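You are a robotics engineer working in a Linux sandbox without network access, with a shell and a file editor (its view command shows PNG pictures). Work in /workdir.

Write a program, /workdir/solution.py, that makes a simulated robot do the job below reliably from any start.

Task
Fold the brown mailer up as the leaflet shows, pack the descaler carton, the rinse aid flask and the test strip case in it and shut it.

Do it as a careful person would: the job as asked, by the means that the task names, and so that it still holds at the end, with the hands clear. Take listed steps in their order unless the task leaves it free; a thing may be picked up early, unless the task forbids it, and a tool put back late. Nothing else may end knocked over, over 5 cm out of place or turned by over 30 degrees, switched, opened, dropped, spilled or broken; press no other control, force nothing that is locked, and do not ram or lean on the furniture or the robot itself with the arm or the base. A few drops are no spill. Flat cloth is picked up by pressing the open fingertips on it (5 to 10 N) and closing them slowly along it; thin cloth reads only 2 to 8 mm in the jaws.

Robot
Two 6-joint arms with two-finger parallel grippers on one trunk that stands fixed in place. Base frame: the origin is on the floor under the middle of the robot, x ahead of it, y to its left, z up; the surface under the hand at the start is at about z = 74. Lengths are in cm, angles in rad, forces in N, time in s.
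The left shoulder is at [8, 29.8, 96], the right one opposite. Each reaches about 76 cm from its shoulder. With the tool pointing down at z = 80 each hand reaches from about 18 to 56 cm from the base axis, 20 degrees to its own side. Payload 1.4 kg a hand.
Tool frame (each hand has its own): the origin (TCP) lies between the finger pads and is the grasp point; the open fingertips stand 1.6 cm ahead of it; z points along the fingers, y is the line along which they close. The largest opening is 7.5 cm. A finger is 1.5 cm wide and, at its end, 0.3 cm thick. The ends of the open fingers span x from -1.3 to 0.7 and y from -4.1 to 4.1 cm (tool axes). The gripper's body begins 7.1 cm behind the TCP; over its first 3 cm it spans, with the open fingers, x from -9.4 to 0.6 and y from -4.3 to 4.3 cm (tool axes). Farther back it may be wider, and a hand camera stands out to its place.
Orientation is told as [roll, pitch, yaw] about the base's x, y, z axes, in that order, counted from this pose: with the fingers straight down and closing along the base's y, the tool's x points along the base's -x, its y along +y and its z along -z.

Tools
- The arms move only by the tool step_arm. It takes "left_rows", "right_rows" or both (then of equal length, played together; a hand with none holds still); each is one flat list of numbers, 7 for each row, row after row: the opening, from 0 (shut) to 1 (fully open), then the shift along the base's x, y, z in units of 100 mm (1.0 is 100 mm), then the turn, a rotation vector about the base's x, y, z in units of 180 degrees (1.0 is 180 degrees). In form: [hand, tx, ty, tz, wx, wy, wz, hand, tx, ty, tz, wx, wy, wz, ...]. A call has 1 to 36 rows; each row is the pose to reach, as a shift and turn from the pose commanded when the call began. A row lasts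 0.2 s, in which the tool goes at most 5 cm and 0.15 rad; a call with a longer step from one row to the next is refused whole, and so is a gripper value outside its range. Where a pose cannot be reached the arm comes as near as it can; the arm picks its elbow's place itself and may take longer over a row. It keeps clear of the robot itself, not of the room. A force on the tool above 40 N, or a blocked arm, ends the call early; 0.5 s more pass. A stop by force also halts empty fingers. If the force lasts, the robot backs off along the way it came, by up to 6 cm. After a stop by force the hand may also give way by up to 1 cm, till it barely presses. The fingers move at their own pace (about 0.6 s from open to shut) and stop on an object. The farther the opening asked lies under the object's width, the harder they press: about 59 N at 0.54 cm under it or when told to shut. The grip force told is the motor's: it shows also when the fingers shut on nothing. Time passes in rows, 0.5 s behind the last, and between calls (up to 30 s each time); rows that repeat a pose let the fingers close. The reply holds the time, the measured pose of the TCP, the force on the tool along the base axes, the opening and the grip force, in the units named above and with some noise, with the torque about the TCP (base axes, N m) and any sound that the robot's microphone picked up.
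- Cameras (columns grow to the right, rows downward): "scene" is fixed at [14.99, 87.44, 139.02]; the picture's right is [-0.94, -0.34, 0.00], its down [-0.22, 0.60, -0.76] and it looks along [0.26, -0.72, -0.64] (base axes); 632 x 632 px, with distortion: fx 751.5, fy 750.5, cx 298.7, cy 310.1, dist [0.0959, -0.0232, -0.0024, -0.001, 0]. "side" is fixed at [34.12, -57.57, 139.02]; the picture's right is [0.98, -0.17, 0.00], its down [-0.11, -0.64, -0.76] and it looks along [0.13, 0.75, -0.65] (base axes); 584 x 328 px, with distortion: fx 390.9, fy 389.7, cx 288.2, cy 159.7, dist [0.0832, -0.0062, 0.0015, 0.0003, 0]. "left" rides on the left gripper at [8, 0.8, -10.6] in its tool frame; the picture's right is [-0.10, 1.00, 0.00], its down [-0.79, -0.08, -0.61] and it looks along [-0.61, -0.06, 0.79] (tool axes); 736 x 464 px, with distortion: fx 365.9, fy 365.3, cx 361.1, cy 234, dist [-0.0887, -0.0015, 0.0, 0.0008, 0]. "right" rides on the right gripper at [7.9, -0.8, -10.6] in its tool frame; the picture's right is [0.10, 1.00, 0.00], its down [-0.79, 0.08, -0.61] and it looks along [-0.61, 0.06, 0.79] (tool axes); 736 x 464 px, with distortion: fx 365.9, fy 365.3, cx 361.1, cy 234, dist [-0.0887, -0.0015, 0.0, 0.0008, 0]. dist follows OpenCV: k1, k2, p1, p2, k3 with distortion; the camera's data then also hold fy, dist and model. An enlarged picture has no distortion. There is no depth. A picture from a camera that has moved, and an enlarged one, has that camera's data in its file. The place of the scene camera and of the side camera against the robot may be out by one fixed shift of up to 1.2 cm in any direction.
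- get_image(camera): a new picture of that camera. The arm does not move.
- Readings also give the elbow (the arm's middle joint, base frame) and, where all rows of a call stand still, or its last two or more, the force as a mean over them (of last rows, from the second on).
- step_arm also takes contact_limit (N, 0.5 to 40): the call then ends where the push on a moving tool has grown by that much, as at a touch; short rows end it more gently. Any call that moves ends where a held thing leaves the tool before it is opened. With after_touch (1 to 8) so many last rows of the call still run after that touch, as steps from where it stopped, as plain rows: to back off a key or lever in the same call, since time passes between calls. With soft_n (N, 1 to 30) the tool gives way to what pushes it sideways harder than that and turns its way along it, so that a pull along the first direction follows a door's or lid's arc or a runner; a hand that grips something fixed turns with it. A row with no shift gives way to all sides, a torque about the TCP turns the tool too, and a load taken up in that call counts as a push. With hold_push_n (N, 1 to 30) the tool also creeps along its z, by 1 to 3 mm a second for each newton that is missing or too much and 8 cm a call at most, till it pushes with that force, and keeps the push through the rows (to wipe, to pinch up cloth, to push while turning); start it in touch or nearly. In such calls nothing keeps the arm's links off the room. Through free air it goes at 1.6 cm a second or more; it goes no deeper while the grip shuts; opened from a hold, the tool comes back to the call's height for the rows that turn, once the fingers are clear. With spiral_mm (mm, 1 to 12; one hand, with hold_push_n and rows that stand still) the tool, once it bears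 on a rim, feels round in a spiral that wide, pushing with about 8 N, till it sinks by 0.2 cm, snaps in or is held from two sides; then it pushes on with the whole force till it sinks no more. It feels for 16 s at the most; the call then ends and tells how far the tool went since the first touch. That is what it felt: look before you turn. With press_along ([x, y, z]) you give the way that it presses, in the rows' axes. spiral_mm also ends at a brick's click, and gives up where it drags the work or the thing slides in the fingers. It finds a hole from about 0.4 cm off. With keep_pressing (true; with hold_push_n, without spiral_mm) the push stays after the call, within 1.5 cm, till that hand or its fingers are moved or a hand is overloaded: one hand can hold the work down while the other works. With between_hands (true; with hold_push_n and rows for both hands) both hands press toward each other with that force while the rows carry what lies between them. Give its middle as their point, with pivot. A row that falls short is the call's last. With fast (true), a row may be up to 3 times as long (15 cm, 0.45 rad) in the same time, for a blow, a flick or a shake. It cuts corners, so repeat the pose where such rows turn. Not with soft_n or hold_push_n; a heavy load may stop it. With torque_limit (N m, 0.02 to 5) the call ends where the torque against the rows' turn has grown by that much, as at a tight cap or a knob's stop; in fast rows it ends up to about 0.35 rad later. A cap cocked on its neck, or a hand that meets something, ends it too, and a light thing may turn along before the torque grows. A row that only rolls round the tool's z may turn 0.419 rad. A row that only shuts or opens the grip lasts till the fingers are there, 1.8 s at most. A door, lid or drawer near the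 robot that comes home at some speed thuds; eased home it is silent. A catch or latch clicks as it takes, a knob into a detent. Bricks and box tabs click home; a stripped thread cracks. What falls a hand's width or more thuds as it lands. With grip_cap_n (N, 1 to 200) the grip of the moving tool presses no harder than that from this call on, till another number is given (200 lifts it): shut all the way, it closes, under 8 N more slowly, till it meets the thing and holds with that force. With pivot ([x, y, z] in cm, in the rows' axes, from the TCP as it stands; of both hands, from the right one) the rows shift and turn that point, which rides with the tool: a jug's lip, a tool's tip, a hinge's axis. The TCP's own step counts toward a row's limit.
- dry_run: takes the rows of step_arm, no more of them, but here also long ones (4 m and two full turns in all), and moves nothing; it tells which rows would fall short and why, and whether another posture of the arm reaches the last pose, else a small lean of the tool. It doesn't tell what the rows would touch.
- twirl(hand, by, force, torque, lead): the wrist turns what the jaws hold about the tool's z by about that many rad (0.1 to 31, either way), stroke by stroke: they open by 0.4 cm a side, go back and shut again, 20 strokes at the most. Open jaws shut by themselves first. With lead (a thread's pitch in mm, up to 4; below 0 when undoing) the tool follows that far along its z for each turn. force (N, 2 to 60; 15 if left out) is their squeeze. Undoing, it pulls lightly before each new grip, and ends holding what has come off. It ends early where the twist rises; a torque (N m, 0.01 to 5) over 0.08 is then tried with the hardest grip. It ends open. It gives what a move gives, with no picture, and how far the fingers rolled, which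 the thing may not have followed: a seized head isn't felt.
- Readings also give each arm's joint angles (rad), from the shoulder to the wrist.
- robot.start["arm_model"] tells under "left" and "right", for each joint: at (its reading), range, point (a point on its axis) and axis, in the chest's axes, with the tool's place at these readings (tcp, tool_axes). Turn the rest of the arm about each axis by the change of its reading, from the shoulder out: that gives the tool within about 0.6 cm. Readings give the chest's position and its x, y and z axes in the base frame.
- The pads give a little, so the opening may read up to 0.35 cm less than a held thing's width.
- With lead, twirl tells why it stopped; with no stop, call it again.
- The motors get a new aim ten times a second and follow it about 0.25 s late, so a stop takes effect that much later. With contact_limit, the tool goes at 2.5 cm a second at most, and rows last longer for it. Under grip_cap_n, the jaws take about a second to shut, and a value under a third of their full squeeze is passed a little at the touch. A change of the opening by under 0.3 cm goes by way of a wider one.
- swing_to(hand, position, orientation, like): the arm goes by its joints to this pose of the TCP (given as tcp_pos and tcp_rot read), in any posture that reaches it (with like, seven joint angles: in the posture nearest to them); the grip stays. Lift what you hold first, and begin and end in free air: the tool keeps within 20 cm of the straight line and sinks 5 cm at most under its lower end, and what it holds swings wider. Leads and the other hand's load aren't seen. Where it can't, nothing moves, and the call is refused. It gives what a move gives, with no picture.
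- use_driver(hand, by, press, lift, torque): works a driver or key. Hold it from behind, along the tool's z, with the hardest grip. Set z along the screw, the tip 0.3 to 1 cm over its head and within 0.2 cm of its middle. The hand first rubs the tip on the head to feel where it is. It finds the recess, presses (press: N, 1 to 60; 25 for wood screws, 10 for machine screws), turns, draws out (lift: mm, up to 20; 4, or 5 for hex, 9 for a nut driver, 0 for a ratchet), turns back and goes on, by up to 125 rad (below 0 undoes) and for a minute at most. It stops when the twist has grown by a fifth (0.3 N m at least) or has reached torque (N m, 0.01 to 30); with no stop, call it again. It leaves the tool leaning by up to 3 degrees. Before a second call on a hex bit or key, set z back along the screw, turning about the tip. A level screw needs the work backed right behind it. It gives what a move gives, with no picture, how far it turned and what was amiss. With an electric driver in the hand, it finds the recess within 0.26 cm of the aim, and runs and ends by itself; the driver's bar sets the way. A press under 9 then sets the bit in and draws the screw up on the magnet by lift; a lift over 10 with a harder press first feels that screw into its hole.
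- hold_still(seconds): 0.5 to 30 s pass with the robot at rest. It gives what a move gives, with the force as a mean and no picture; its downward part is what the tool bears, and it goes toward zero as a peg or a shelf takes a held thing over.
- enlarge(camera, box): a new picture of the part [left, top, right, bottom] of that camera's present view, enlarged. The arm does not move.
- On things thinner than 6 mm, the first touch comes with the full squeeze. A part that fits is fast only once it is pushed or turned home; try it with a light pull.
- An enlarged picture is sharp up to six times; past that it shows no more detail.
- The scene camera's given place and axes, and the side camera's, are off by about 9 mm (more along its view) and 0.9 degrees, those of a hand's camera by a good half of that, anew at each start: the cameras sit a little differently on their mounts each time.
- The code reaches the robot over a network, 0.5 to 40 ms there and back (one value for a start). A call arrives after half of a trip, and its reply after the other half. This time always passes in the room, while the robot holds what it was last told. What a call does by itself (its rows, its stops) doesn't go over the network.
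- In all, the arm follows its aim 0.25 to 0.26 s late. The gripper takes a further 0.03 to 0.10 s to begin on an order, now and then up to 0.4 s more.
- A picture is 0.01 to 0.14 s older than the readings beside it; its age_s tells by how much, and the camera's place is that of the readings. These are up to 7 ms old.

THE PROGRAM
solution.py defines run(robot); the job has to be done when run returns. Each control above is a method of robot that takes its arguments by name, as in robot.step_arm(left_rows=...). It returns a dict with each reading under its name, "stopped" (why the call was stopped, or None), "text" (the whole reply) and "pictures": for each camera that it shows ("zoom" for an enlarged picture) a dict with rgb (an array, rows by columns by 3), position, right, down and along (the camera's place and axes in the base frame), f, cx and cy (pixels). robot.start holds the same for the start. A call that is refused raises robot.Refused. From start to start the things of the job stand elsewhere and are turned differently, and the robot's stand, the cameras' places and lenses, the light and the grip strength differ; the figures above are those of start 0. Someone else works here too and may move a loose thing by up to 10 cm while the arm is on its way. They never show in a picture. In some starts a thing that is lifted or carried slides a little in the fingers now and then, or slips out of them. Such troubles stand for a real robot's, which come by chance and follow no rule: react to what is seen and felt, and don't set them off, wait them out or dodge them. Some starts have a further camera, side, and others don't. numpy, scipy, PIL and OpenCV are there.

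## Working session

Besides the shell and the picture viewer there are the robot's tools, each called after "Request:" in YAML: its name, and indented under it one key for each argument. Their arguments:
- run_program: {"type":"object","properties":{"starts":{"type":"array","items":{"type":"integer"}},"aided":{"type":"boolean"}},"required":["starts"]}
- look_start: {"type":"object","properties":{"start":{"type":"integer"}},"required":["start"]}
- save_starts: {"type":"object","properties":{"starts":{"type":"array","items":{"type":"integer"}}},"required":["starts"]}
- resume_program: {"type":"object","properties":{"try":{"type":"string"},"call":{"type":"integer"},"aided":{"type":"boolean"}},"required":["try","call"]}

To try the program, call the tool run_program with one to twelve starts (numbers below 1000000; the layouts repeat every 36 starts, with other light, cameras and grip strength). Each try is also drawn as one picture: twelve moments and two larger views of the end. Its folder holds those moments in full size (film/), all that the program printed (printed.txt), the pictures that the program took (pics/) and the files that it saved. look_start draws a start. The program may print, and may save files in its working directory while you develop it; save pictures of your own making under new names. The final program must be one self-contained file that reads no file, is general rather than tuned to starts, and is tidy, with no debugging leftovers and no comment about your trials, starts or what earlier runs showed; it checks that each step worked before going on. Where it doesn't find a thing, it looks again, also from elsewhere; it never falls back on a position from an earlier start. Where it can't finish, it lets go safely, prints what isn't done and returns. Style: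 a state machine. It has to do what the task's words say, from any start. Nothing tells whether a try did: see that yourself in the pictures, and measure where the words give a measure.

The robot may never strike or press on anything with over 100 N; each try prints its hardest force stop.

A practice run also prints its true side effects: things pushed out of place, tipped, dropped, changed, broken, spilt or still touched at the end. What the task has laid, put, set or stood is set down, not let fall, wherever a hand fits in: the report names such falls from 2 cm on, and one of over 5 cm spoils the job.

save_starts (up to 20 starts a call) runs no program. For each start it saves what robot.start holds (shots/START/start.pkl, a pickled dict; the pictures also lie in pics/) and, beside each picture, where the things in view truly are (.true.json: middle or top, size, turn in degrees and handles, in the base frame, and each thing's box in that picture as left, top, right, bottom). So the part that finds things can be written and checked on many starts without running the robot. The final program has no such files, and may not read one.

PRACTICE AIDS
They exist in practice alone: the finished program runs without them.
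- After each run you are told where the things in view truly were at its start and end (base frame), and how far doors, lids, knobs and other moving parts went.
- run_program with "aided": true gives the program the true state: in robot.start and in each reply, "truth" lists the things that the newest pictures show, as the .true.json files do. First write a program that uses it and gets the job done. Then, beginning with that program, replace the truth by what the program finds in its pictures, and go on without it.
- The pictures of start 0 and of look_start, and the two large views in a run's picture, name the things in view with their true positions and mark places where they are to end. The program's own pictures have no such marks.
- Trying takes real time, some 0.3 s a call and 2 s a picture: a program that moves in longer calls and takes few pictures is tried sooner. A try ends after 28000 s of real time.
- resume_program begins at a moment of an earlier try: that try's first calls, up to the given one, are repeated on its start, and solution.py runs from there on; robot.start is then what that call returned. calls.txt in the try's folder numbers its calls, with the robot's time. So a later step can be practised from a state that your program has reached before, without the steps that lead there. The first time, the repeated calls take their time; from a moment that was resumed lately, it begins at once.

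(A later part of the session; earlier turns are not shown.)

```bash
cd /workdir; cat sim/model.py; cat sim/robot.py; cat sim/go.py; cat sim/t2.py; cat sim/run
```

```text
"""own offline model of the cell (design aid only)"""
import numpy as np, mujoco
from scipy.spatial import ConvexHull
from scipy.spatial.transform import Rotation as Ro
D=np.pi/180
T=0.15
def mir(p): return [(-x,y) for x,y in p]
def flip(p): return [(x,-y) for x,y in p]
def sym(p): return p+mir(p)[::-1]
EAR=[(9.49,5.68),(13.95,5.68),(14.35,6.08),(14.35,10.55),(11.85,11.98),(9.49,12.15)]
WING=[(8.72,12.57),(9.9,12.7),(11.0,13.1),(12.9,14.6),(14.7,16.85),(14.7,19.55),(13.2,20.5),(8.72,22.1)]
# name: parent, pivot(x,y), axis(x,y), outline, crease length
PAN={'base':(None,(0,0),None,sym([(9.82,-5.39),(9.82,5.39)]),0),
 'front wall':('base',(0,-5.39),(-1,0),sym([(9.49,-12.3),(9.49,-5.39)]),19),
 'back wall':('base',(0,5.39),(1,0),sym([(9.49,5.39),(9.49,12.3)]),19),
 'lid':('back wall',(0,12.3),(1,0),sym([(8.72,12.3),(8.72,22.76)]),17.4),
 'tuck flap':('lid',(0,22.76),(1,0),sym([(8.35,22.76),(8.35,26.6),(7.6,28.3),(5.9,29.0)]),16.7)}
for nm,s in (('right',1),('left',-1)):
    f=(lambda p:p) if s>0 else mir
    PAN[nm+' front ear']=('front wall',(s*9.49,0),(0,-s),f(flip(EAR)),6.4)
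    PAN[nm+' back ear']=('back wall',(s*9.49,0),(0,-s),f(EAR),6.4)
    PAN[nm+' lid wing']=('lid',(s*8.72,0),(0,-s),f(WING),9.5)
    PAN[nm+' outer wall']=('base',(s*9.82,0),(0,-s),f([(9.82,-5.5),(16.73,-5.5),(16.73,5.5),(9.82,5.5)]),10.8)
    PAN[nm+' wall top']=(nm+' outer wall',(s*16.73,0),(0,-s),f([(16.73,-5.13),(17.41,-5.13),(17.41,5.13),(16.73,5.13)]),10.3)
    PAN[nm+' inner wall']=(nm+' wall top',(s*17.41,0),(0,-s),f([(17.41,-5.13),(24.12,-4.82),(24.12,4.82),(17.41,5.13)]),10.3)
ITEMS={'descaler carton':((8.5,5,1.8),0.05,'.9 .4 .1 1'),'rinse aid flask':((9.1,4.6,2),0.06,'.1 .25 .8 1'),'test strip case':((7.6,4.4,1.6),0.03,'.05 .55 .5 1')}
V=lambda a:' '.join('%.6g'%x for x in np.ravel(a))
C=lambda *a:V(np.array(a,float)/100)
TIP=[(0.6,0,1.6),(-0.6,0,1.6),(0.6,0.3,1.6),(-0.6,0.3,1.6),(-1.75,0,0.3),(-1.75,0.35,0.3),(0.6,0,-1.15),(0.6,0.88,-1.15),(-1,0.88,-1.15),(-3.05,0,-1.15),(-3.05,0.45,-1.15)]
MID=[(0.6,0,-1.15),(0.6,0.88,-1.15),(-1,0.88,-1.15),(-3.05,0,-1.15),(-3.05,0.45,-1.15),(-4.9,0,-3.2),(-4.9,0.7,-3.2),(0.6,2.85,-5.3),(-2,2.85,-5.3),(0.6,0,-6.8),(0.6,2.6,-6.8),(-5,0,-6.8),(-5,2,-6.8)]
TAIL=[(-4.9,0,-3.2),(-4.9,0.7,-3.2),(-6.35,0,-4.2),(-9.5,0,-5.25),(-9.5,0.8,-5.25),(-9.5,0,-6.8),(-9.5,1,-6.8),(-4.9,0,-6.8),(-4.9,2,-6.8)]
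def xml(c,yaw,items,edge=22,mu_f=1.0,mu_c=0.45):
    asset=[]; 
    def panel(n):
        par,pv,ax,out,L=PAN[n]; p0=PAN[par][1] if par else (0,0); k=n.replace(' ','_')
        asset.append('<mesh name="%s" vertex="%s"/>'%(k,C(*[(x-pv[0],y-pv[1],z) for x,y in out for z in (-T,T)])))
        s='<body name="%s" '%k
        if par: s+='pos="%s"><joint name="%s" axis="%d %d 0" range="%d %d" damping="%g" armature="1e-5" stiffness="%g" solreflimit="0.004 1" solimplimit="0.99 0.999 0.001"/>'%(C(pv[0]-p0[0],pv[1]-p0[1],0),k,*ax,-160,100 if ('top' in n or 'inner' in n) else 172,L*6e-4,L*0.0167)
        else: s+='pos="%s" euler="0 0 %g"><freejoint name="base"/>'%(C(c[0],c[1],74.15),yaw)
        s+='<geom name="%s" type="mesh" mesh="%s" density="170" friction="%g" rgba=".76 .6 .4 1"/>'%(k,k,mu_c)
        return s+''.join(panel(m) for m in PAN if PAN[m][0]==n)+'</body>'
    blank=panel('base'); arms=''; act=''; eq=''
    for i,(nm,P) in enumerate((('tip',TIP),('mid',MID),('tail',TAIL))):
        for s in (1,-1): asset.append('<mesh name="%s%d" vertex="%s"/>'%(nm,s,C(*[(x,s*y,z) for x,y,z in P])))
    for h,sg,ct,ca in (('left',1,2,5),('right',-1,4,3)):
        g='priority="1" solimp="0.97 0.998 0.0004" contype="%d" conaffinity="%d" rgba="%s" friction="%g"'%(ct,ca,'.25 .25 .3 1' if sg>0 else '.32 .25 .25 1',mu_f)
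        J=lambda i,ax,fr,kd:'<joint name="%s%d" axis="%s" frictionloss="%g" damping="%g" armature="0.03" solreffriction="0.004 1" solimpfriction="0.999 0.9999 0.001"/>'%(h,i,V(ax),fr,kd)
        I=lambda m:'<inertial pos="0 0 0" mass="%g" diaginertia="%s"/>'%(m,V([m*2e-3]*3))
        fing=''.join('<body name="%s_f%d" gravcomp="1"><joint name="%s_f%d" type="slide" axis="0 %d 0" range="0 0.0375" damping="60" armature="0.5"/>%s%s</body>'%(h,s,h,s,s,I(0.05),''.join('<geom name="%s_%s%d" type="mesh" mesh="%s%d" condim="4" %s/>'%(h,n,s,n,s,g) for n in ('tip','mid','tail'))) for s in (1,-1))
        arms+=f'''<body pos="{C(6,30*sg,96)}" gravcomp="1">{J(0,(0,0,-sg),.35,5)}{I(.5)}
<body pos="{C(2,0,0)}" gravcomp="1">{J(1,(0,1,0),1.8,5)}{I(1)}<geom name="{h}_upper" type="capsule" fromto="{C(0,0,0,0,0,26.4)}" size=".035" {g}/>
<body pos="{C(0,0,26.4)}" gravcomp="1">{J(2,(0,1,0),1.26,5)}{I(1)}<geom name="{h}_fore" type="capsule" fromto="{C(-6,0,5,-6,0,24.5)}" size=".032" {g}/>
<body pos="{C(-6,0,24.5)}" gravcomp="1">{J(3,(0,1,0),.16,1.5)}{I(.5)}<geom name="{h}_j4" type="cylinder" fromto="{C(0,-3.5,0,0,3.5,0)}" size=".031" {g}/>
<body pos="{C(0,0,7.4)}" euler="0 180 0" gravcomp="1"><geom name="{h}_j5" type="cylinder" fromto="{C(2,0,0,7.5,0,0)}" size=".029" {g}/>{I(.3)}
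<body euler="{-sg*90} 0 0" gravcomp="1">{J(4,(sg,0,0),.1,1.5)}{I(.3)}
<body euler="0 180 0" gravcomp="1">{J(5,(0,0,-sg),.1,1.5)}{I(.4)}<geom name="{h}_cyl" type="cylinder" fromto="{C(0,0,-3,0,0,8)}" size=".0295" {g}/>
<body name="{h}_tcp" pos="{C(4.4,0,16.63)}" gravcomp="1">{I(.1)}<geom name="{h}_plate" type="box" pos="{C(-4.4,0,-7.85)}" size="{C(5,4.3,.75)}" {g}/>
<geom name="{h}_cam" type="box" pos="{C(8.7,.8*sg,-11.5)}" euler="0 -37.6 0" size="{C(2.1,2.1,1.2)}" {g}/><geom name="{h}_stalk" type="capsule" fromto="{C(-2,0,-13,7.5,.8*sg,-13)}" size=".009" {g}/>{fing}</body></body></body></body></body></body></body></body>'''
        for i,k in enumerate((80,80,80,10,10,10)): act+='<position name="%s%d" joint="%s%d" kp="%g" forcerange="-28 28"/>'%(h,i,h,i,k)
        act+='<position name="%s_g" joint="%s_f1" kp="80000" forcerange="-90 118"/>'%(h,h)
        eq+='<joint joint1="%s_f1" joint2="%s_f-1" solref="0.004 1" solimp="0.99 0.999 0.001"/>'%(h,h)
    its=''.join('<body name="%s" pos="%s" euler="0 0 %g"><freejoint/><geom name="%s" type="box" size="%s" mass="%g" friction="0.5" rgba="%s"/></body>'%(n.replace(' ','_'),C(x,y,74+ITEMS[n][0][2]/2),a,n.replace(' ','_'),C(*np.array(ITEMS[n][0])/2),ITEMS[n][1],ITEMS[n][2]) for n,(x,y,a) in items.items())
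    ex=''.join('<exclude body1="%s_outer_wall" body2="%s_inner_wall"/>'%(s,s) for s in ('left','right'))
    ex+=''.join('<exclude body1="%s_%s" body2="%s"/>'%(s,a,b) for s in ('left','right') for a,b in (('inner_wall','base'),))
    for s in ('left','right'):
        k=1 if s=='right' else -1
        eq+='<connect name="%s_latch" site1="%s_a" site2="%s_b" active="false" solref="0.01 1"/>'%(s,s,s)
        blank=blank.replace('<geom name="%s_inner_wall"'%s,'<site name="%s_a" pos="%s"/><geom name="%s_inner_wall"'%(s,C(k*6.8,0,0),s)).replace('<geom name="base"','<site name="%s_b" pos="%s"/><geom name="base"'%(s,C(k*9.14,0,0.11)))
    return f'''<mujoco><compiler angle="degree"/><option timestep="0.002" integrator="implicitfast" cone="elliptic" impratio="5"><flag multiccd="enable"/></option>
<default><geom solref="0.004 1" solimp="0.98 0.995 0.001" conaffinity="7"/></default><asset>{''.join(asset)}</asset>
<worldbody><geom name="table" type="box" pos="{C(edge+40,0,72)}" size="{C(40,70,2)}" friction="{mu_c}" rgba=".45 .46 .48 1"/>{arms}{blank}{its}</worldbody>
<contact>{ex}</contact><equality>{eq}</equality><actuator>{act}</actuator></mujoco>'''
import sys,os; sys.path.insert(0,os.path.dirname(__file__))
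import numpy as np, mujoco, cv2, pickle, copy
from model import *
import importlib.util
K={}; exec(open('/workdir/dev/base.py').read(),K)
ik,fk,jac,rot,rvec,to_rpy,LO,HI=[K[n] for n in 'ik fk jac rot rvec to_rpy LO HI'.split()]
HANDS=('left','right'); KP=np.array([80,80,80,10,10,10.])
class Refused(Exception): pass
class Sim:
    Refused=Refused
    def __init__(s,c=(40,0),yaw=-90,items={},edge=22,seed=None,err=0,stiff=1,**kw):
        s.m=mujoco.MjModel.from_xml_string(xml(c,yaw,items,edge,**kw)); s.d=mujoco.MjData(s.m); m=s.m; s.items=list(items)
        s.names=[n for n in PAN if n!='base']; s.jid=np.array([m.joint(n.replace(' ','_')).id for n in s.names]); s.ja=m.jnt_qposadr[s.jid]
        m.jnt_stiffness[s.jid]*=stiff
        s.rest=np.zeros(len(s.jid)); s.ref=s.rest.copy()
        s.qa={h:np.array([m.joint(h+str(i)).qposadr[0] for i in range(6)]) for h in HANDS}; s.ca={h:m.actuator(h+'0').id for h in HANDS}
        rng=np.random.default_rng(seed); s.off={h:err*rng.normal(size=6)*np.array([.25,.25,.25,.4,.4,2])*D for h in HANDS}
        s.cmd={}; s.g={h:1. for h in HANDS}; s.gnow={h:1. for h in HANDS}; s.qt={}
        for h,p in (('left',(29,27,100)),('right',(29,-27,100))):
            s.cmd[h]=(np.array(p,float),K['DOWN']); q=ik(h,*s.cmd[h]); s.d.qpos[s.qa[h]]=q+s.off[h]; s.qt[h]=q; s.d.ctrl[s.ca[h]:s.ca[h]+7]=[*(q+s.off[h]),0.0375]
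            for k in (1,-1): s.d.joint('%s_f%d'%(h,k)).qpos=0.0375
        s.frames=[]; s.hits={}; s.sounds=[]; s.calls=0; s.maxf=0; s.every=0; s.tnext=0
        mujoco.mj_forward(m,s.d); s.start=s.reply(None); s.start['pictures']={}
    def set_angles(s,a):
        for n,v in a.items():
            i=s.names.index(n); s.d.qpos[s.ja[i]]=s.rest[i]=s.ref[i]=v*D
        s.m.qpos_spring[s.ja]=s.rest; mujoco.mj_forward(s.m,s.d); s.start=s.reply(None); s.start['pictures']={}
    def crease(s,dt):
        q=s.d.qpos[s.ja]; r=s.rest; up=q>r
        a=np.minimum(0.49*q,q-6*D); b=np.minimum(0.595*q,q-6*D)
        rn=np.where(up,np.maximum(r,np.minimum(a,q)),r); rn=np.where(up&(rn<b),rn+(b-rn)*dt/5.5,rn)
        s.ref=np.where(rn>r,rn,s.ref)
        lo=s.ref-0.53*np.maximum(s.ref-q-np.where(s.ref>10*D,2.5,9)*D,0)
        s.rest=np.where(~up,np.minimum(rn,lo),rn); s.m.qpos_spring[s.ja]=s.rest
        for k in HANDS:
            e=s.m.equality(k+'_latch').id
            if not s.d.eq_active[e] and np.linalg.norm(s.d.site(k+'_a').xpos-s.d.site(k+'_b').xpos)<0.002: s.d.eq_active[e]=1; s.sounds.append('click')
    def q(s,h): return s.d.qpos[s.qa[h]]-s.off[h]
    def wrench(s,h):
        tau=s.d.actuator_force[s.ca[h]:s.ca[h]+6]-s.m.dof_damping[s.qa[h]]*s.d.qvel[s.qa[h]]; J=jac(h,s.q(h)); J[:3]/=100
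        return -np.linalg.lstsq(J.T,tau,rcond=1e-3)[0]
    def advance(s,T,q1=None):
        n=int(round(T/0.01)); q0=dict(s.qt)
        for i in range(n):
            for h in HANDS:
                if q1 and h in q1: s.qt[h]=q0[h]+(q1[h]-q0[h])*(i+1)/n
                c=s.d.ctrl[s.ca[h]:s.ca[h]+6]; c+=(s.qt[h]+s.off[h]-c)*0.08
                s.gnow[h]+=np.clip(s.g[h]-s.gnow[h],-1/60,1/60); s.d.ctrl[s.ca[h]+6]=max(0.0004,0.0375*s.gnow[h])
            mujoco.mj_step(s.m,s.d,5); s.crease(0.01)
        s.note()
        if s.every and s.d.time>=s.tnext: s.tnext=s.d.time+s.every; s.snap()
    def note(s):
        f=np.zeros(6)
        for i,c in enumerate(s.d.contact):
            a,b=s.m.geom(c.geom1).name,s.m.geom(c.geom2).name
            ra,rb=[x.split('_')[-1].rstrip('-1') in ('mid','tail','plate','cam','stalk','cyl','j4','j5','fore','upper','tip') for x in (a,b)]
            if not(ra or rb): continue
            if rb and not ra: a,b=b,a
            mujoco.mj_contactForce(s.m,s.d,i,f)
            if f[0]>0.1 and (ra and rb or 'tip' not in a):
                e=s.hits.setdefault((a,b),[s.d.time,s.d.time,0]); e[1]=s.d.time; e[2]=max(e[2],f[0])
    def report(s):
        if s.hits: print('   hits:','; '.join('%s/%s t%.0f-%.0f %.1fN'%(*k,*v) for k,v in s.hits.items()))
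        s.hits={}
    def truth(s):
        b=s.d.body('base'); R=b.xmat.reshape(3,3)
        out=[dict(name='brown mailer',centre=[round(float(x),1) for x in b.xpos*100],yaw=round(float(np.arctan2(R[1,0],R[0,0])/D)),tilt=round(float(np.arccos(min(1,R[2,2]))/D)))]
        out+=[dict(name='brown mailer '+n,now=round(float(s.d.qpos[a]/D),1)) for n,a in zip(s.names,s.ja)]
        for n in s.items:
            b=s.d.body(n.replace(' ','_')); R=b.xmat.reshape(3,3); out.append(dict(name=n,centre=[round(float(x),1) for x in b.xpos*100],yaw=round(float(np.arctan2(R[1,0],R[0,0])/D)),tilt=round(float(np.arccos(min(1,R[2,2]))/D))))
        return out
    def reply(s,stopped,text=''):
        r=dict(t=round(s.d.time,1),stopped=stopped,text=text+''.join('\nsound: '+x for x in s.sounds),truth=s.truth(),pictures={}); s.sounds=[]; r['text']='t:'+r['text']
        for h in HANDS:
            q=s.q(h); p,R=fk(h,q); w=s.wrench(h)
            r.update({h+'_tcp_pos':list(p.round(2)),h+'_tcp_rot':list(to_rpy(R).round(3)),h+'_force':list(w[:3].round(1)),h+'_torque':list(w[3:].round(2)),h+'_joint angles':list(np.insert(q,2,0).round(3)),
              h+'_gripper_width':round(float(200*s.d.joint(h+'_f1').qpos[0]),2),h+'_gripper_force':round(max(0,float(-s.d.actuator_force[s.ca[h]+6]/2)),1)})
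        return r
    def step_arm(s,left_rows=None,right_rows=None,grip_cap_n=None,**kw):
        rows={h:np.reshape(r,(-1,7)) for h,r in (('left',left_rows),('right',right_rows)) if r is not None}; c0=dict(s.cmd); s.calls+=1; stopped=None; text=''
        for h,r in rows.items():
            if len(r)>36: raise Refused('rows')
            d=np.diff(np.vstack([np.zeros(7),r]),axis=0)
            if np.linalg.norm(d[:,1:4],axis=1).max()>0.5: raise Refused('step too long')
            Rs=[np.eye(3)]+[rot(x[4:]*np.pi) for x in r]
            if max(np.linalg.norm(rvec(b@a.T)) for a,b in zip(Rs,Rs[1:]))>0.151: raise Refused('turn too long')
            if grip_cap_n: s.m.actuator_forcerange[s.ca[h]+6]=(-2*min(59,grip_cap_n),118)
        for i in range(len(next(iter(rows.values())))):
            q1={}
            for h,r in rows.items():
                s.cmd[h]=(c0[h][0]+10*r[i,1:4],rot(r[i,4:]*np.pi)@c0[h][1]); s.g[h]=r[i,0]; q=ik(h,*s.cmd[h])
                if q is None or (q<LO-1e-3).any() or (q>HI+1e-3).any(): text='\nrow out of reach'
                else: q1[h]=q
            s.advance(0.2,q1)
            f=max(np.linalg.norm(s.wrench(h)[:3]) for h in rows); s.maxf=max(s.maxf,f)
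            if f>40: stopped='force'; text='\nforce stop'
            if text:
                for h in rows: s.qt[h]=s.q(h); s.cmd[h]=fk(h,s.qt[h])
                break
        s.advance(0.5)
        return s.reply(stopped,text)
    def hold_still(s,seconds):
        for i in range(int(np.ceil(seconds/0.5))): s.advance(0.5)
        return s.reply(None)
    def get_image(s,camera): return dict(truth=s.truth(),pictures={camera:None})
    def snap(s,tag=''): s.frames.append((s.d.geom_xpos.copy(),s.d.geom_xmat.copy(),'%s t%.1f'%(tag,s.d.time),s.d.body('base').xpos.copy(),s.d.body('base').xmat.copy()))
    def save(s): return pickle.dumps({k:v for k,v in s.__dict__.items() if k not in('frames','faces')})
    def load(s,b): s.__dict__.update(pickle.loads(b)); s.frames=[]
    def hulls(s):
        m=s.m; s.faces=[]
        for i in range(m.ngeom):
            t=m.geom_type[i]; z=m.geom_size[i]
            if t==7: a=m.mesh_vertadr[m.geom_dataid[i]]; v=m.mesh_vert[a:a+m.mesh_vertnum[m.geom_dataid[i]]].astype(float)
            elif t==6: v=np.array([[a,b,c] for a in(-1,1) for b in(-1,1) for c in(-1,1)])*z
            else: v=np.array([[z[0]*np.cos(a),z[0]*np.sin(a),c*z[1]] for a in np.arange(10)*np.pi/5 for c in(-1,1)])
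            H=ConvexHull(v); F=[]
            for e in np.unique(H.equations.round(4),axis=0):
                p=v[abs(v@e[:3]+e[3])<1.5e-4]
                if len(p)<3: continue
                c=p.mean(0); u=p[0]-c; w=np.cross(e[:3],u); F.append((p[np.argsort(np.arctan2((p-c)@w,(p-c)@u))],e[:3]))
            s.faces.append(F)
    def draw(s,fr,az,el,span=44,W=400,H=300,at=(0,0,8),yaw=None):
        """orthographic; az=0 looks from the box's front"""
        if not hasattr(s,'faces'): s.hulls()
        X,M,tag,bp,bm=fr; y=np.arctan2(bm[3],bm[0]) if yaw is None else yaw*D; B=rot([0,0,y]); c=np.array([bp[0],bp[1],.74])+B@np.array(at)/100
        R=rot([0,0,y+az*D])@rot([-el*D,0,0]); E=np.c_[R[:,0],-R[:,2],R[:,1]]; k=W/span*100
        im=np.full((H,W,3),235,np.uint8); Z=np.full((H,W),9.,np.float32); U,Vv=np.meshgrid(np.arange(W,dtype=np.float32),np.arange(H,dtype=np.float32))
        for i,F in enumerate(s.faces):
            G=M[i].reshape(3,3)
            if s.m.geom(i).name.endswith(('upper','fore')): continue
            for p,n in F:
                n=E.T@G@n
                if n[2]>-0.02: continue
                q=(p@G.T+X[i]-c)@E; uv=q[:,:2]*k+(W/2,H/2); a=np.maximum(np.floor(uv.min(0)).astype(int),0); b=np.minimum(np.ceil(uv.max(0)).astype(int)+1,(W,H))
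                if (b<=a).any(): continue
                mk=np.zeros((b[1]-a[1],b[0]-a[0]),np.uint8); P=((uv-a)*16).round().astype(np.int32); cv2.fillConvexPoly(mk,P,1,8,4); cv2.polylines(mk,[P],True,2,1,8,4)
                sl=np.s_[a[1]:b[1],a[0]:b[0]]; z=np.clip(q[0,2]-(n[0]*(U[sl]-uv[0,0])+n[1]*(Vv[sl]-uv[0,1]))/k/n[2],q[:,2].min(),q[:,2].max())
                ok=(mk>0)&(z<Z[sl]+2e-4); Z[sl][ok]=z[ok]; col=s.m.geom_rgba[i,2::-1]*255*(0.75+0.45*(n@[-.35,-.6,-.7]))
                im[sl][ok]=np.clip(col,0,255); im[sl][ok&(mk==2)]=np.clip(col*0.55,0,255)
        cv2.putText(im,tag,(3,13),0,0.45,(0,0,200),1); return im
    def film(s,out,views=((25,30),),cols=4,n=None,**kw):
        fr=s.frames
        if n and len(fr)>n: fr=[fr[int(round(i))] for i in np.linspace(0,len(fr)-1,n)]
        ims=[s.draw(f,*v,**kw) for f in fr for v in views]; ims+=[ims[0]*0]*(-len(ims)%cols)
        cv2.imwrite(out,np.vstack([np.hstack(ims[i:i+cols]) for i in range(0,len(ims),cols)]))
import sys; sys.path.insert(0,'/workdir/sim')
from robot import *
def load(*files):
    N={}
    for f in ('base',)+files: exec(compile(open('/workdir/dev/%s.py'%f).read(),f,'exec'),N)
    return N
def attempt(f,*a):
    try: f(*a)
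    except RuntimeError as e:
        import traceback; print('FAIL',e,[x.lineno for x in traceback.extract_tb(e.__traceback__)])
from go import *
import sys
N=load('p4','tap',sys.argv[1]); globals().update({k:v for k,v in N.items() if k[0]!='_'})
r=Sim((41.6,-2.1),-83,edge=22,err=0,seed=1); s=Job(r)
attempt(work,s)
r.film('view/a.png',views=((75,20),),cols=5,span=50,W=320,H=240,at=(0,6,8))
#!/bin/bash
cd /workdir; PYTHONPATH=/workdir/sim:/workdir/dev:$PYTHONPATH OMP_NUM_THREADS=1 OPENBLAS_NUM_THREADS=1 exec python3 "$@"
```

```bash
cd /workdir; for d in runs/014_start3 runs/014_start24 runs/015_start20 runs/015_start21 runs/016_start20 runs/019_start20; do echo $d; stat -c '%y %n' $d/* | cut -c12-19,36-; tail -n 2 $d/calls.txt | cut -c1-150; ls -l --time-style=full-iso $d/pics | awk '{print $7}' | cut -c1-8 | sort | sed -n '2p;$p'; done; cat dev/p3.py
```

```text
runs/014_start3
00:00:00 runs/014_start3/calls.txt
13:11:02 runs/014_start3/film
00:00:00 runs/014_start3/film.png
13:10:32 runs/014_start3/pics
13:10:47 runs/014_start3/printed.txt
13:10:32 runs/014_start3/solution.py
7 11.7 s step_arm
8 15.1 s step_arm
00:00:00
00:00:00
runs/014_start24
00:00:00 runs/014_start24/calls.txt
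13:11:04 runs/014_start24/film
00:00:00 runs/014_start24/film.png
13:10:33 runs/014_start24/pics
13:10:49 runs/014_start24/printed.txt
13:10:33 runs/014_start24/solution.py
7 13.0 s step_arm
8 16.9 s step_arm
00:00:00
00:00:00
runs/015_start20
00:00:00 runs/015_start20/calls.txt
13:14:24 runs/015_start20/data.pkl
13:14:33 runs/015_start20/film
00:00:00 runs/015_start20/film.png
13:14:22 runs/015_start20/pics
13:12:20 runs/015_start20/printed.txt
13:12:08 runs/015_start20/solution.py
121 141.8 s step_arm
122 144.1 s step_arm
00:00:00
00:00:00
runs/015_start21
00:00:00 runs/015_start21/calls.txt
13:14:25 runs/015_start21/data.pkl
13:14:38 runs/015_start21/film
00:00:00 runs/015_start21/film.png
13:14:22 runs/015_start21/pics
13:14:19 runs/015_start21/printed.txt
13:12:08 runs/015_start21/solution.py
123 139.1 s step_arm
124 141.4 s step_arm
00:00:00
00:00:00
runs/016_start20
00:00:00 runs/016_start20/calls.txt
13:38:55 runs/016_start20/film
00:00:00 runs/016_start20/film.png
13:38:45 runs/016_start20/pics
13:38:43 runs/016_start20/printed.txt
13:35:46 runs/016_start20/solution.py
107 214.6 s enlarge
108 214.6 s enlarge
00:00:00
00:00:00
runs/019_start20
00:00:00 runs/019_start20/calls.txt
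13:58:05 runs/019_start20/cp_held.pkl
13:58:20 runs/019_start20/cp_wing.pkl
13:58:35 runs/019_start20/film
00:00:00 runs/019_start20/film.png
13:58:06 runs/019_start20/pics
13:58:20 runs/019_start20/printed.txt
13:57:58 runs/019_start20/solution.py
15 24.0 s step_arm
16 25.7 s step_arm
00:00:00
00:00:00
X,Y,Z=np.eye(3)
HAND={1:'right',-1:'left'}
OTHER={'left':'right','right':'left'}
def way(o,a): return o*cs(a)+Z*sn(a)
LEAN=[25]
def W(tip,z,tail,g=0,f=(0,0,0),jaw=None,lean=None):
    """waypoint in the box frame; jaw: direction of the finger whose tip is placed"""
    lean=LEAN[0] if lean is None else lean; R=aim(z,tail)@Ry(-lean); off=A(0.6*np.sign(lean),0 if jaw is None else np.sign(R[:,1]@jaw)*3.75*g,1.6)
    return A(*tip)-R@off,R,g,A(*f,*np.cross(R@off/100,f))
def world(F,path): return [(F.c+F.R@p,F.R@R,g,A(*F.R@w[:3],*F.R@w[3:])) for p,R,g,w in path]
def worst(h,F,path):
    m=9
    for p,R,g,w in world(F,path):
        m=min(m,margin(h,p,R))
        if m<0: break
    return m
def bite(H,o,L,tail,start,top,N=15,by=1.0):
    """down, close, lift; the inner finger's tip is the pivot, the flap stands at `start`"""
    a0=max(L+0.8-7.5,-0.4) if start<1 else 0; P=H+o*a0+0.3*Z
    def w(a,width,up=0,f=0,edge=0):
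        p,R,g,F=W(P+up*Z,-way(o,a+90),tail,min(1,width/7.5),-f*Z,jaw=-o); F[3:]+=np.cross(o*0.07,-edge*Z); return p,R,g,F
    sq=lambda w:(w[0],w[1],w[2]-by/7.5,w[3])
    chord=lambda a:way(o,a)*L-o*a0
    over=[w(-2,7.5,5),w(-2,7.5,0.9)]
    press=[w(-2,7.5,0,3),w(-2.3,7.5,0,N,2)]
    close=[sq(w(-2.3,chord(start)@o,0,N,2))]; lift=[]
    for a in np.linspace(start,top,5)[1:]:
        t=a-start; lift.append(sq(w(t,chord(a)@way(o,t),0,N,-a/20)))
    back=[w(t,7.5,0,N),w(t/2,7.5,0,N)]
    leave=[w(t,7.5,0,N),w(t,7.5,0.2,2),w(t-5,7.5,2),w(t-10,7.5,5),W(H+o*L+Z*9,-Z,tail,0.5)]
    return over,press,close,lift,back,leave
def take(H,o,L,tail,depth=2.2,e=30):
    z=-way(o,e); r=L-depth; low=-way(o,e+90)
    near=[W(H+o*(L+2)+6*Z,-way(o,55),tail,0.5,jaw=low),W(H+o*(L+1.5)+1.2*Z,z,tail,0.5,jaw=low)]
    under=[W(H+o*(L+0.5)+0.7*Z,z,tail,0.5,jaw=low),W(H+o*(r*cs(15))+0.9*Z,z,tail,0.5,jaw=low)]
    shut=[W(H+0.15*Z+way(o,18)*r,z,tail,0)]
    return near,under,shut
def swing(H,o,r,tail,angles,f=6,g=0): return [W(H+0.15*Z+way(o,a)*r,-way(o,a),tail,g,-f*Z) for a in angles]
def chain(w,l,t,d,tail,f=(0,0,0),g=0):
    """grip on the tuck flap, d from its crease; w,l,t: directions of wall, lid and flap"""
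    return W(A(0,5.39,0.15)+6.91*way(Y,w)+10.46*way(Y,l)+d*way(Y,t),-way(Y,t),tail,g,f)
class Job:
    def __init__(s,robot):
        s.G=Rig(robot); s.robot=robot; s.F=truth_frame(s.G.r); s.held={}; s.shots=True
    def look(s,h=None): s.F=truth_frame(s.G.r) if 'mailer' in things(s.G.r) else s.F
    def mark(s,tag):
        print('%-10s'%tag,'t%.0f'%s.G.r['t'],' '.join(w for w in angles(s.G.r).split() if not w.endswith(('=0','=-0'))),'F',s.G.force('left'),s.G.force('right'),'g',*[s.G.r[h+'_gripper_'+k] for h in HANDS for k in('width','force')])
        if type(s.robot).__name__=='Sim': s.robot.snap(tag); s.robot.report()
    def shot(s,cams=('scene','side'),at=(0,3,5),rad=22):
        if type(s.robot).__name__!='Sim' and s.shots:
            for c in cams: s.G.zoom(c,s.F.P(*at),rad)
    def move(s,h,path,**k): return s.G.play(**{h:world(s.F,path)},**k)
    def wait(s,t): s.G.r=s.robot.hold_still(seconds=t)
    def park(s,h):
        p,R=s.G.des[h]; s.G.go(h,A(p[0],p[1],max(p[2],88)),R); s.G.travel(h,A(30,34*SIDE[h],96),DOWN)
    def over(s,h,w):
        (p,R,g,_),=world(s.F,[w]); s.G.travel(h,A(p[0],p[1],max(p[2],86)),R,g)
    def press(s,h,P,z,tail,f=20,over=10):
        u=-unit(z); P=A(*P,0.3); s.over(h,W(P+over*u,z,tail))
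        s.move(h,[W(P+over*u,z,tail),W(P+u,z,tail)],step=2,hold=1,free=True)
        s.move(h,[W(P,z,tail,f=-3*Z),W(P,z,tail,f=-f*Z)],step=0.5); s.held[h]=(P,z,tail)
    def let_go(s,h,back=12):
        P,z,tail=s.held.pop(h); u=-unit(z); s.move(h,[W(P,z,tail),W(P+1.5*u,z,tail)],step=0.8); s.move(h,[W(P+back*u,z,tail)])
    def pry(s,h,H,o,L,tail,cap=15,N=16,by=1.0):
        over,press,close,lift,back,leave=bite(H,o,L,tail,0,26,N,by); s.over(h,over[0]); s.move(h,over,hold=1,free=True); s.G.settle(h)
        s.move(h,press,step=0.4,hold=1); s.mark('pressed'); s.move(h,close,hold=4,kw=dict(grip_cap_n=cap)); s.mark('pinched')
        s.move(h,lift,step=2,turn=0.13); s.mark('bite 1')
        over,press,close,lift,_,leave=bite(H,o,L,tail,8,50,N,by)
        s.move(h,back+press[1:],step=2,turn=0.13); s.mark('back'); s.move(h,close,hold=4); s.mark('pinched'); s.move(h,lift,step=2,turn=0.13); s.mark('bite 2')
        s.move(h,leave,step=1.5,kw=dict(grip_cap_n=200)); s.look(h); s.mark('left')
    def lift_flap(s,h,H,o,L,tail,depth=2.2):
        s.pry(h,H,o,L,tail)
        near,under,shut=take(H,o,L,tail,depth); s.move(h,near,hold=1,free=True); s.G.settle(h); s.move(h,under,step=0.8); s.mark('under'); s.move(h,shut,hold=4); s.mark('taken')
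    def shift(s,h,c,yaw,at=(0,0),f=10):
        """slide the blank under the open fingertips"""
        F0=s.F; turn=yaw-F0.yaw; n=int(max(abs(turn)/7,np.linalg.norm(A(*c)-F0.c[:2])/1.2))+2; P=A(*at,0.3)
        Fs=[Frame(F0.c[:2]+(A(*c)-F0.c[:2])*u,F0.yaw+turn*u) for u in np.linspace(0,1,n)]
        tail=max((Rz(a)@X for a in range(0,360,10)),key=lambda t:min(worst(h,F,[W(P,-Z,t,1,lean=0)]) for F in Fs)+0.01*min(-abs(ik(h,*world(F,[W(P,-Z,t,1,lean=0)])[0][:2])[5]) for F in Fs))
        w=lambda up,f=(0,0,0):W(P+up*Z,-Z,tail,1,f,lean=0); d=unit(A(*c,74)-F0.c)
        s.over(h,w(10)); s.move(h,[w(10),w(1)],hold=1,free=True); s.G.settle(h); s.move(h,[w(0,-3*Z),w(0,-f*Z)],step=0.4,hold=1); s.mark('on')
        s.G.play(**{h:[world(F,[w(0,-f*Z+0.45*f*F.R.T@d)])[0] for F in Fs[1:]]},turn=0.13,hold=1); s.mark('dragged'); s.G.show(h); s.F=Fs[-1]
        s.move(h,[w(0,-f*Z),w(0),w(1.5)],step=0.8); s.move(h,[w(12)]); s.look(); s.mark('shifted')
    def front(s,h,tail=X):
        H=A(0,-5.39,0)+3*tail; s.lift_flap(h,H,-Y,6.91,tail)
        s.move(h,swing(H,-Y,4.7,tail,range(30,157,14)),step=1); s.mark('over'); s.shot(); s.wait(12)
        s.move(h,swing(H,-Y,4.7,tail,range(140,86,-12),f=2),step=1); s.move(h,swing(H,-Y,4.7,tail,[87],0,0.4),hold=2); s.move(h,swing(H,-Y,12,tail,[87],0,0.4)); s.look(h); s.mark('front')
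    def back(s,h,tail=X):
        k=OTHER[h]; s.lift_flap(h,A(0,22.76,0),Y,6.24,tail,depth=3.2); d=3.0; checkpoint(s,'tuck')
        s.press(k,(0,3.6),-way(Y,108),tail,f=22)
        s.move(h,[chain(0,0,30,d,tail)]+[chain(a,a,max(30,a+10),d,tail,f=min(8,a/2)*way(Y,a)) for a in range(10,71,10)],step=1.5); s.mark('raised'); s.wait(3)
        s.move(h,[chain(a,a,max(30,a+10),d,tail,f=2*way(Y,a)) for a in range(60,19,-10)]+[chain(20,10,30,d,tail)],step=1.5); s.mark('lowering'); s.move(h,[chain(25,0,25,d,tail),chain(35,-5,25,d,tail)],step=1); s.mark('lowered')
        s.let_go(k,4); s.press(k,(0,-3),-way(Y,97),tail,f=18,over=4)
        s.move(h,[chain(w,l,l+25,d,tail,f=-w/18*way(Y,l)) for w,l in ((45,0),(60,5),(75,10),(90,17))],step=1); s.mark('crank 90'); s.move(h,[chain(w,l,l+25,d,tail,f=-w/18*way(Y,l)) for w,l in ((105,25),(120,35),(135,47),(148,58))],step=1); s.mark('cranked'); s.shot(); s.wait(12)
        s.move(h,[chain(w,l,t,d,tail,f=-f*way(Y,l)) for w,l,t,f in ((135,45,75,6),(120,30,80,5),(105,15,100,4),(95,5,120,3))],step=1); s.mark('tuck')
        s.move(h,[chain(w,l,t,d,tail) for w,l,t in ((90,20,110),(87,40,100))],step=1.5); s.move(h,[chain(87,40,100,d,tail,g=0.4)],hold=2); s.move(h,[chain(87,40,100,10,tail,g=0.4)]); s.let_go(k); s.mark('back')
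```

```bash
cd /workdir; cat dev/v1.py; cat sim/cal.py; cat sim/fing.py; cat sim/t4.py; cat sim/t5.py; cat sim/lay.py
```

```text
HALF=0.15
def mirrored(p,sx=1,sy=1):
    q=[(sx*x,sy*y) for x,y in p]; return q if sx*sy>0 else q[::-1]
def both(p): return p+mirrored(p,-1)
EAR=[(9.49,5.68),(13.95,5.68),(14.35,6.08),(14.35,10.55),(11.85,11.98),(9.49,12.15)]
WING=[(8.72,12.57),(9.9,12.7),(11.0,13.1),(12.9,14.6),(14.7,16.85),(14.7,19.55),(13.2,20.5),(8.72,22.1)]
PANELS={'base':(None,(0,0),(0,0),both([(9.82,-5.39),(9.82,5.39)])),
 'front wall':('base',(0,-5.39),(-1,0),both([(9.49,-12.3),(9.49,-5.39)])),
 'back wall':('base',(0,5.39),(1,0),both([(9.49,5.39),(9.49,12.3)])),
 'lid':('back wall',(0,12.3),(1,0),both([(8.72,12.3),(8.72,22.76)])),
 'tuck flap':('lid',(0,22.76),(1,0),both([(8.35,22.76),(8.35,26.6),(7.6,28.3),(5.9,29.0)]))}
for nm,k in (('right',1),('left',-1)):
    PANELS[nm+' front ear']=('front wall',(k*9.49,0),(0,-k),mirrored(EAR,k,-1))
    PANELS[nm+' back ear']=('back wall',(k*9.49,0),(0,-k),mirrored(EAR,k))
    PANELS[nm+' lid wing']=('lid',(k*8.72,0),(0,-k),mirrored(WING,k))
    PANELS[nm+' outer wall']=('base',(k*9.82,0),(0,-k),mirrored([(9.82,-5.5),(16.73,-5.5),(16.73,5.5),(9.82,5.5)],k))
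    PANELS[nm+' wall top']=(nm+' outer wall',(k*16.73,0),(0,-k),mirrored([(16.73,-5.13),(17.41,-5.13),(17.41,5.13),(16.73,5.13)],k))
    PANELS[nm+' inner wall']=(nm+' wall top',(k*17.41,0),(0,-k),mirrored([(17.41,-5.13),(24.3,-4.82),(24.3,4.82),(17.41,5.13)],k))
NAMES=list(PANELS)
def edge_points(gap=0.45):
    out=[]
    def add(i,poly,skip):
        for a,b in zip(poly,poly[1:]+poly[:1]):
            a,b=A(*a),A(*b); L=np.linalg.norm(b-a); t=(b-a)/L; n=max(1,int(L/gap))
            for u in (np.arange(n)+0.5)/n:
                p=a+(b-a)*u
                if not skip(p,A(t[1],-t[0])): out.append((i,*p,t[1],-t[0]))
    polys=[np.array(v[3],np.float32) for v in PANELS.values()]
    for i,(n,v) in enumerate(PANELS.items()):
        kin=[j for j,m in enumerate(NAMES) if m==v[0] or PANELS[m][0]==n]
        add(i,v[3],lambda p,o:any(cv2.pointPolygonTest(polys[j],tuple(p+0.05*o),False)>0 for j in kin) or (n=='front wall' and abs(p[0])<1.2) or ('inner' in n and abs(o[0])>0.9 and 1.5<abs(p[1])<4.1))
    for sx in (1,-1):
        for sy in (1,-1): add(0,mirrored([(9.1,1.7),(9.1,3.95),(9.55,3.95),(9.55,1.7)],sx,sy),lambda p,o:False)
    out=np.array(out); return out[:,0].astype(int),out[:,1:3],out[:,3:5]
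E_PANEL,E_AT,E_OUT=edge_points()
def panel_frames(angle):
    R=np.empty((len(NAMES),3,3)); t=np.empty((len(NAMES),3)); R[0]=np.eye(3); t[0]=(0,0,HALF)
    for i,n in enumerate(NAMES[1:],1):
        par,pv,ax,_=PANELS[n]; j=NAMES.index(par); pv=A(*pv,0); Q=cv2.Rodrigues(A(*ax,0)*angle[i]*D)[0]
        R[i]=R[j]@Q; t[i]=t[j]+R[j]@(pv-Q@pv)
    return R,t
def features(rgb):
    c=np.log(cv2.GaussianBlur(rgb.astype(np.float32),(0,0),0.7)+12)
    return np.dstack([c.mean(2),c[...,0]-c[...,2],c[...,0]-c[...,1]])
def remap(F,uv):
    uv=np.nan_to_num(uv,nan=-99).astype(np.float32); return cv2.remap(F,uv[...,0],uv[...,1],cv2.INTER_LINEAR)
def moved(k,x,about):
    Q=rot(x[3:6]*D); return dict(k,position=about+Q@(k['position']-about)+x[:3],right=Q@k['right'],down=Q@k['down'],along=Q@k['along'])
def in_frame(k,F):
    return dict(k,position=F.R.T@(k['position']-F.c),**{a:F.R.T@k[a] for a in ('right','down','along')})
def rim(k,angle):
    R,t=panel_frames(angle); Re=R[E_PANEL]; P=np.einsum('nij,nj->ni',Re[:,:,:2],E_AT)+t[E_PANEL]
    P=P+Re[:,:,2]*HALF*np.sign(np.einsum('ni,ni->n',k['position']-P,Re[:,:,2]))[:,None]
    O=np.einsum('nij,nj->ni',Re[:,:,:2],E_OUT); T=np.cross(O,Re[:,:,2])
    uv=project(k,P); d=project(k,P+0.05*T)-uv; n=np.c_[d[:,1],-d[:,0]]/np.linalg.norm(d,axis=1)[:,None]
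    n*=np.sign(((project(k,P+0.05*O)-uv)*n).sum(1))[:,None]
    return P,uv,n
def search(Fe,uv,n,w):
    s=np.arange(-w-3,w+4); pr=remap(Fe,uv[:,None]+n[:,None]*s[None,:,None])
    inside=pr[:,:-6]; g=pr[:,4:-2]-pr[:,2:-4]
    card=(inside[...,1]>0.2)&(inside[...,1]<0.75)&(inside[...,2]<0.33)&(pr[:,6:,0]>0)
    e=np.hypot(np.minimum(g[...,0],0),2.0*np.minimum(g[...,1],0)+0*g[...,2])+2*np.maximum(g[...,2],0)
    return s[3:-3],e*card
def fit_camera(k,angle,log=False):
    Fe=features(k['rgb']); about=k['position']+15*k['along']; x=np.zeros(6)
    P,uv,n=rim(k,angle); ok=np.isfinite(n[:,0]); s,e=search(Fe,uv[ok],n[ok],60); e=cv2.GaussianBlur(cv2.dilate(np.minimum(e,0.3),np.ones((1,5))),(0,0),2.0,sigmaY=0.01)
    c=uv[ok]-(k['cx'],k['cy']); J=np.array([((project(moved(k,d,about),P[ok])-uv[ok])*n[ok]).sum(1) for d in np.r_[[np.r_[k['right'],0,0,0]],[np.r_[k['down'],0,0,0]],[np.r_[0,0,0,0,0,1.]],[np.r_[k['along'],0,0,0]]]*0.1]).T*10
    J=np.nan_to_num(J); g=np.stack(np.meshgrid(np.arange(-2,2.1,.2),np.arange(-2,2.1,.2),np.arange(-6,6.1,1),[-.6,0,.6]),-1).reshape(-1,4)
    idx=np.clip(np.rint(g@J.T).astype(int)+60,0,120); b=g[e[np.arange(len(e)),idx].sum(1).argmax()]
    x[:3]=b[0]*k['right']+b[1]*k['down']+b[3]*k['along']; x[5]=b[2]
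    for w in (14,10,7,5,4,3,3):
        kk=moved(k,x,about); P,uv,n=rim(kk,angle); ok=np.isfinite(n[:,0]); P,uv,n=P[ok],uv[ok],n[ok]
        s,e=search(Fe,uv,n,w); i=np.clip((np.minimum(e,0.35)*np.exp(-(s/w)**2)+0.05*e).argmax(1),1,2*w-1); r=np.arange(len(e)); a,b,c=e[r,i-1],e[r,i],e[r,i+1]
        d=s[i]+np.clip(0.5*(a-c)/np.minimum(a-2*b+c,-1e-6),-1,1); ok=b>0.12; P,uv,n,d=P[ok],uv[ok],n[ok],d[ok]
        J=np.array([((project(moved(k,x+0.02*u,about),P)-uv)*n).sum(1)/0.02 for u in np.eye(6)]).T; J=np.nan_to_num(J); dx=np.zeros(6); L=np.diag(1/A(1,1,1,3,3,3)**2)
        for it in range(5):
            W=1/(1+((d-J@dx)/(w/(2+it/2)))**2)**2; dx=np.linalg.solve(J.T@(J*W[:,None])+L,J.T@(W*d)-L@x)
        x=x+dx
    res=d-J@dx; return moved(k,x,about),x,(abs(res)<1.5).sum(),len(res),np.median(abs(res))
from go import *
import os,sys
from scipy.optimize import least_squares
N=load('v1'); globals().update({k:v for k,v in N.items() if k[0]!='_'})
TR={20:((41.6,-2.1),-83),21:((37.1,1.7),-85)}
def data(n):
    d=pickle.load(open('data/c%d.pkl'%n,'rb')); f='data/c%d_fit.pkl'%n; F=Frame(*TR[n])
    if not os.path.exists(f):
        out=[]
        for e in d:
            k=dict(e['k'],rgb=cv2.imdecode(e['k']['rgb'],1)); kk,x,ni,na,med=fit_camera(in_frame(k,F),np.zeros(len(NAMES))); kk.pop('rgb'); out.append(dict(kk=kk,ni=ni))
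        pickle.dump(out,open(f,'wb'))
    return d,pickle.load(open(f,'rb')),F
M=lambda k:np.c_[k['right'],k['down'],k['along']]
def grav(h,q):
    """gravity torques of a rough mass model"""
    a=q[1]; f=q[1]+q[2]-FORE_A; J=jac(h,q,(-3.5,0,-11))
    t=J[2]*0.01*9.8*1.2
    t[1]+=-9.8*(0.264*np.sin(a)*(0.7+1.0+0.8)+0.252*np.sin(f)*(0.5+0.8)); t[2]+=-9.8*0.252*np.sin(f)*(0.5+0.8)
    return -t
if __name__=='__main__':
  for n in (20,21):
    d,fit,F=data(n)
    for mode in ('mount','off','off+sag','off+sag+lash'):
        rows=[]
        for e,f in zip(d,fit):
            if e['tag'].startswith('press') or f['ni']<100: continue
            h=e['h']; q=np.delete(e['r'][h+'_joint angles'],2); p,R=A(*e['r'][h+'_tcp_pos']),from_rpy(e['r'][h+'_tcp_rot']); qq=ik(h,p,R)
            rows.append((h,qq,R.T@(e['k']['position']-p),R.T@M(e['k']),f['kk'],grav(h,qq),np.sign(ik(h,*e['cmd'])-qq),e['tag']))
        def res(x,show=False):
            out=[]; B=Frame(F.c[:2]+x[:2],F.yaw+x[2])
            for h,q,cp,cR,kk,g,dr,tag in rows:
                o=3+(h=='right')*12; dq=x[o:o+6]*('off' in mode)+('sag' in mode)*x[27:33]*g+('lash' in mode)*x[33:39]*np.tanh(g/0.1)
                p,R=fk(h,q+dq*D); Q=rot(x[o+9:o+12]*D); c=p+R@(cp+x[o+6:o+9]); C=R@Q@cR
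                c2=B.c+B.R@kk['position']; C2=B.R@M(kk); tip=cR.T@(A(0,0,1.6)-cp)
                out.append(np.r_[(c+C@tip)-(c2+C2@tip),rvec(C@C2.T)/D*0.25])
            if show: return np.array(out)
            return np.r_[np.ravel(out),x*0.03,x[:2]*1.0,x[2]*0.2]
        x=least_squares(res,np.zeros(39)).x; r=res(x,True)
        print(n,mode,'n',len(rows),'tip rms',r[:,:3].std(0),'max',abs(r[:,:3]).max(),'rot',r[:,3:].std(0)*4)
        if 'sag' in mode: print('  box',x[:3],'L',x[3:15],'\n  R',x[15:27],'\n  sag',x[27:33],'lash',x[33:39])
from go import *
N=load('v1'); globals().update({k:v for k,v in N.items() if k[0]!='_'})
def tool_cam(st,h):
    k=st['pictures'][h]; p,R=A(*st[h+'_tcp_pos']),from_rpy(st[h+'_tcp_rot'])
    return dict(k,position=R.T@(k['position']-p),**{a:R.T@k[a] for a in('right','down','along')})
S=[pickle.load(open('shots/%d/start.pkl'%n,'rb')) for n in range(36)]
CAMS={h:[tool_cam(st,h) for st in S] for h in HANDS}
if __name__=='__main__':
    from mont import mont
    ims=[]
    for h in HANDS:
        K=CAMS[h]
        for a in ('position','right','down','along'): v=np.array([k[a] for k in K]); print(h,a,v.mean(0).round(4).tolist(),v.std(0).round(4).tolist())
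        for n in (0,3,9,20):
            k=K[n]; im=cv2.resize((255*(k['rgb'][150:400,60:660,::-1]/255.)**0.55).astype(np.uint8),None,fx=4/3,fy=4/3,interpolation=cv2.INTER_CUBIC)
            for sg in (1,-1):
                for line in ([(0.6,0,1.6),(0.6,.3,1.6),(0.6,.88,-1.15),(0.6,2.85,-5.3)],[(0.6,0,1.6),(-.6,0,1.6),(-1.75,0,.3),(-3.5,0,-1.65),(-4.9,0,-3.2),(-6.35,0,-4.2)]):
                    P=(np.array(line)+(0,3.745,0))*(1,sg,1); uv=(project(k,P)-(60,150)+.5)*4/3-.5
                    for p in uv: cv2.circle(im,tuple((p*16).astype(int)),32,(0,0,255),-1,16,4)
            ims.append(im)
    mont(ims,2,800,'view/a.png')
from go import *
from lay import layout
N=load('p3'); globals().update({k:v for k,v in N.items() if k[0]!='_'})
def plat(h,p,R):
    q=ik(h,p,R); Wc=p-4.4*R[:,0]-16.63*R[:,2]; a=-SIDE[h]*q[0]; ph=q[1]+q[2]+q[3]-np.pi; u=A(np.cos(a),np.sin(a),0)
    j4=Wc+7.4*(u*np.sin(ph)+Z*np.cos(ph))*A(1,1,1)
    pts=[(p+R@A(8.7,0,-11.5),3),(p+R@A(-9,0,-7.8),2),(p+R@A(-4.4,0,-19.6),3.2),(Wc,4),(j4,4.5)]
    return min(np.hypot(max(P[0]-15,0),max(P[2]-89,0))-r for P,r in pts)
def ok(h,F,path):
    m=9
    for p,R,g,w in world(F,path):
        m=min(m,margin(h,p,R))
        if m<0.03 or plat(h,p,R)<1: return -1
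    return m
FL={'front':(A(0,-5.39,0),-Y,6.91,(-6,-3,3,6)),'right':(A(17.41,0,0),X,6.89,(0,)),'left':(A(-17.41,0,0),-X,6.89,(0,)),'tuck':(A(0,22.76,0),Y,6.24,(0,))}
def options(F,name,h,top):
    H0,o,L,offs=FL[name]; t0=np.cross(Z,o); best=[]
    for part in ('pry','take'):
        b=-1
        for sg in (1,-1):
            for lean in (28,14,0,-14):
                LEAN[0]=lean
                for d in offs:
                    H=H0+d*t0; tail=sg*t0
                    if part=='pry': over,press,close,lift,back,leave=bite(H,o,L,tail,0,33); path=[over[0],lift[1],lift[-1]]
                    else: near,under,shut=take(H,o,L,tail); path=near+shut+swing(H,o,4.7,tail,np.linspace(30,top,5))
                    b=max(b,ok(h,F,path))
        best.append(b)
    return best
if __name__=='__main__':
  for n in range(36):
    m=layout(n)['brown mailer']; F=Frame(m['centre'],m['yaw']); out=''
    for name in FL:
        r={h:options(F,name,h,90) for h in HANDS}
        out+=' | %s pry:%s take:%s'%(name,*[''.join(h[0] if r[h][i]>0 else '-' for h in HANDS) for i in (0,1)])
        if name=='front': out+=' full:'+''.join(h[0] if options(F,name,h,150)[1]>0 else '-' for h in HANDS)
    print('%2d (%2.0f,%3.0f,%4.0f)'%(n,*F.c[:2],F.yaw),out)
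from go import *
N=load('p4'); globals().update({k:v for k,v in N.items() if k[0]!='_'})
r=Sim((41.6,-2.1),-83); F=Frame((41.6,-2.1),-83); s=Job(r)
def gap(poses):
    for h in HANDS:
        p,R,g,w=poses[h]; r.d.qpos[r.qa[h]]=ik(h,p,R)
        for k in (1,-1): r.d.joint('%s_f%d'%(h,k)).qpos=0.0375*g
    mujoco.mj_forward(r.m,r.d); G={h:[i for i in range(r.m.ngeom) if r.m.geom(i).name.startswith(h+'_') and 'wall' not in r.m.geom(i).name and 'ear' not in r.m.geom(i).name and 'wing' not in r.m.geom(i).name] for h in HANDS}
    return sorted((round(100*mujoco.mj_geomDistance(r.m,r.d,a,b,0.3,None),1),r.m.geom(a).name,r.m.geom(b).name) for a in G['left'] for b in G['right'])[:4]
grip=edge_lift(A(8.72,17.6,0),X,6.0,Y,e0=80,depth=4,lean=32)[-1][0]
s.move=lambda h,path,**k:setattr(s,'path',path)
for st in ((110,20,6),(125,22,6),(152,25,3),(120,25,2)):
  s.crank('right',grip,[st])
  for up in (0,3,6,7.5,9,12):
    print(st,up,gap({'left':world(F,[W(A(-4,-1.2,0.3+up),-Z,Y,1,lean=28)])[0],'right':world(F,s.path)[0]}))
import json,glob,pickle,numpy as np
def layout(n):
    T={}
    for f in glob.glob('/workdir/shots/%d/pics/*.true.json'%n):
        for t in json.load(open(f))['things']: T[t['name']]=t
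    return T
if __name__=='__main__':
  for n in range(36):
    T=layout(n); st=pickle.load(open('/workdir/shots/%d/start.pkl'%n,'rb'))
    f=lambda k:('(%4.0f,%4.0f,%4.0f)'%(*T[k]['centre'][:2],T[k]['yaw'])) if k in T else '       -        '
    print('%2d'%n,*[f(k) for k in ('brown mailer','descaler carton','test strip case','rinse aid flask')],np.round(st['pictures']['scene']['position']).astype(int),np.round(st['pictures']['side']['position']).astype(int) if 'side' in st['pictures'] else '')
```

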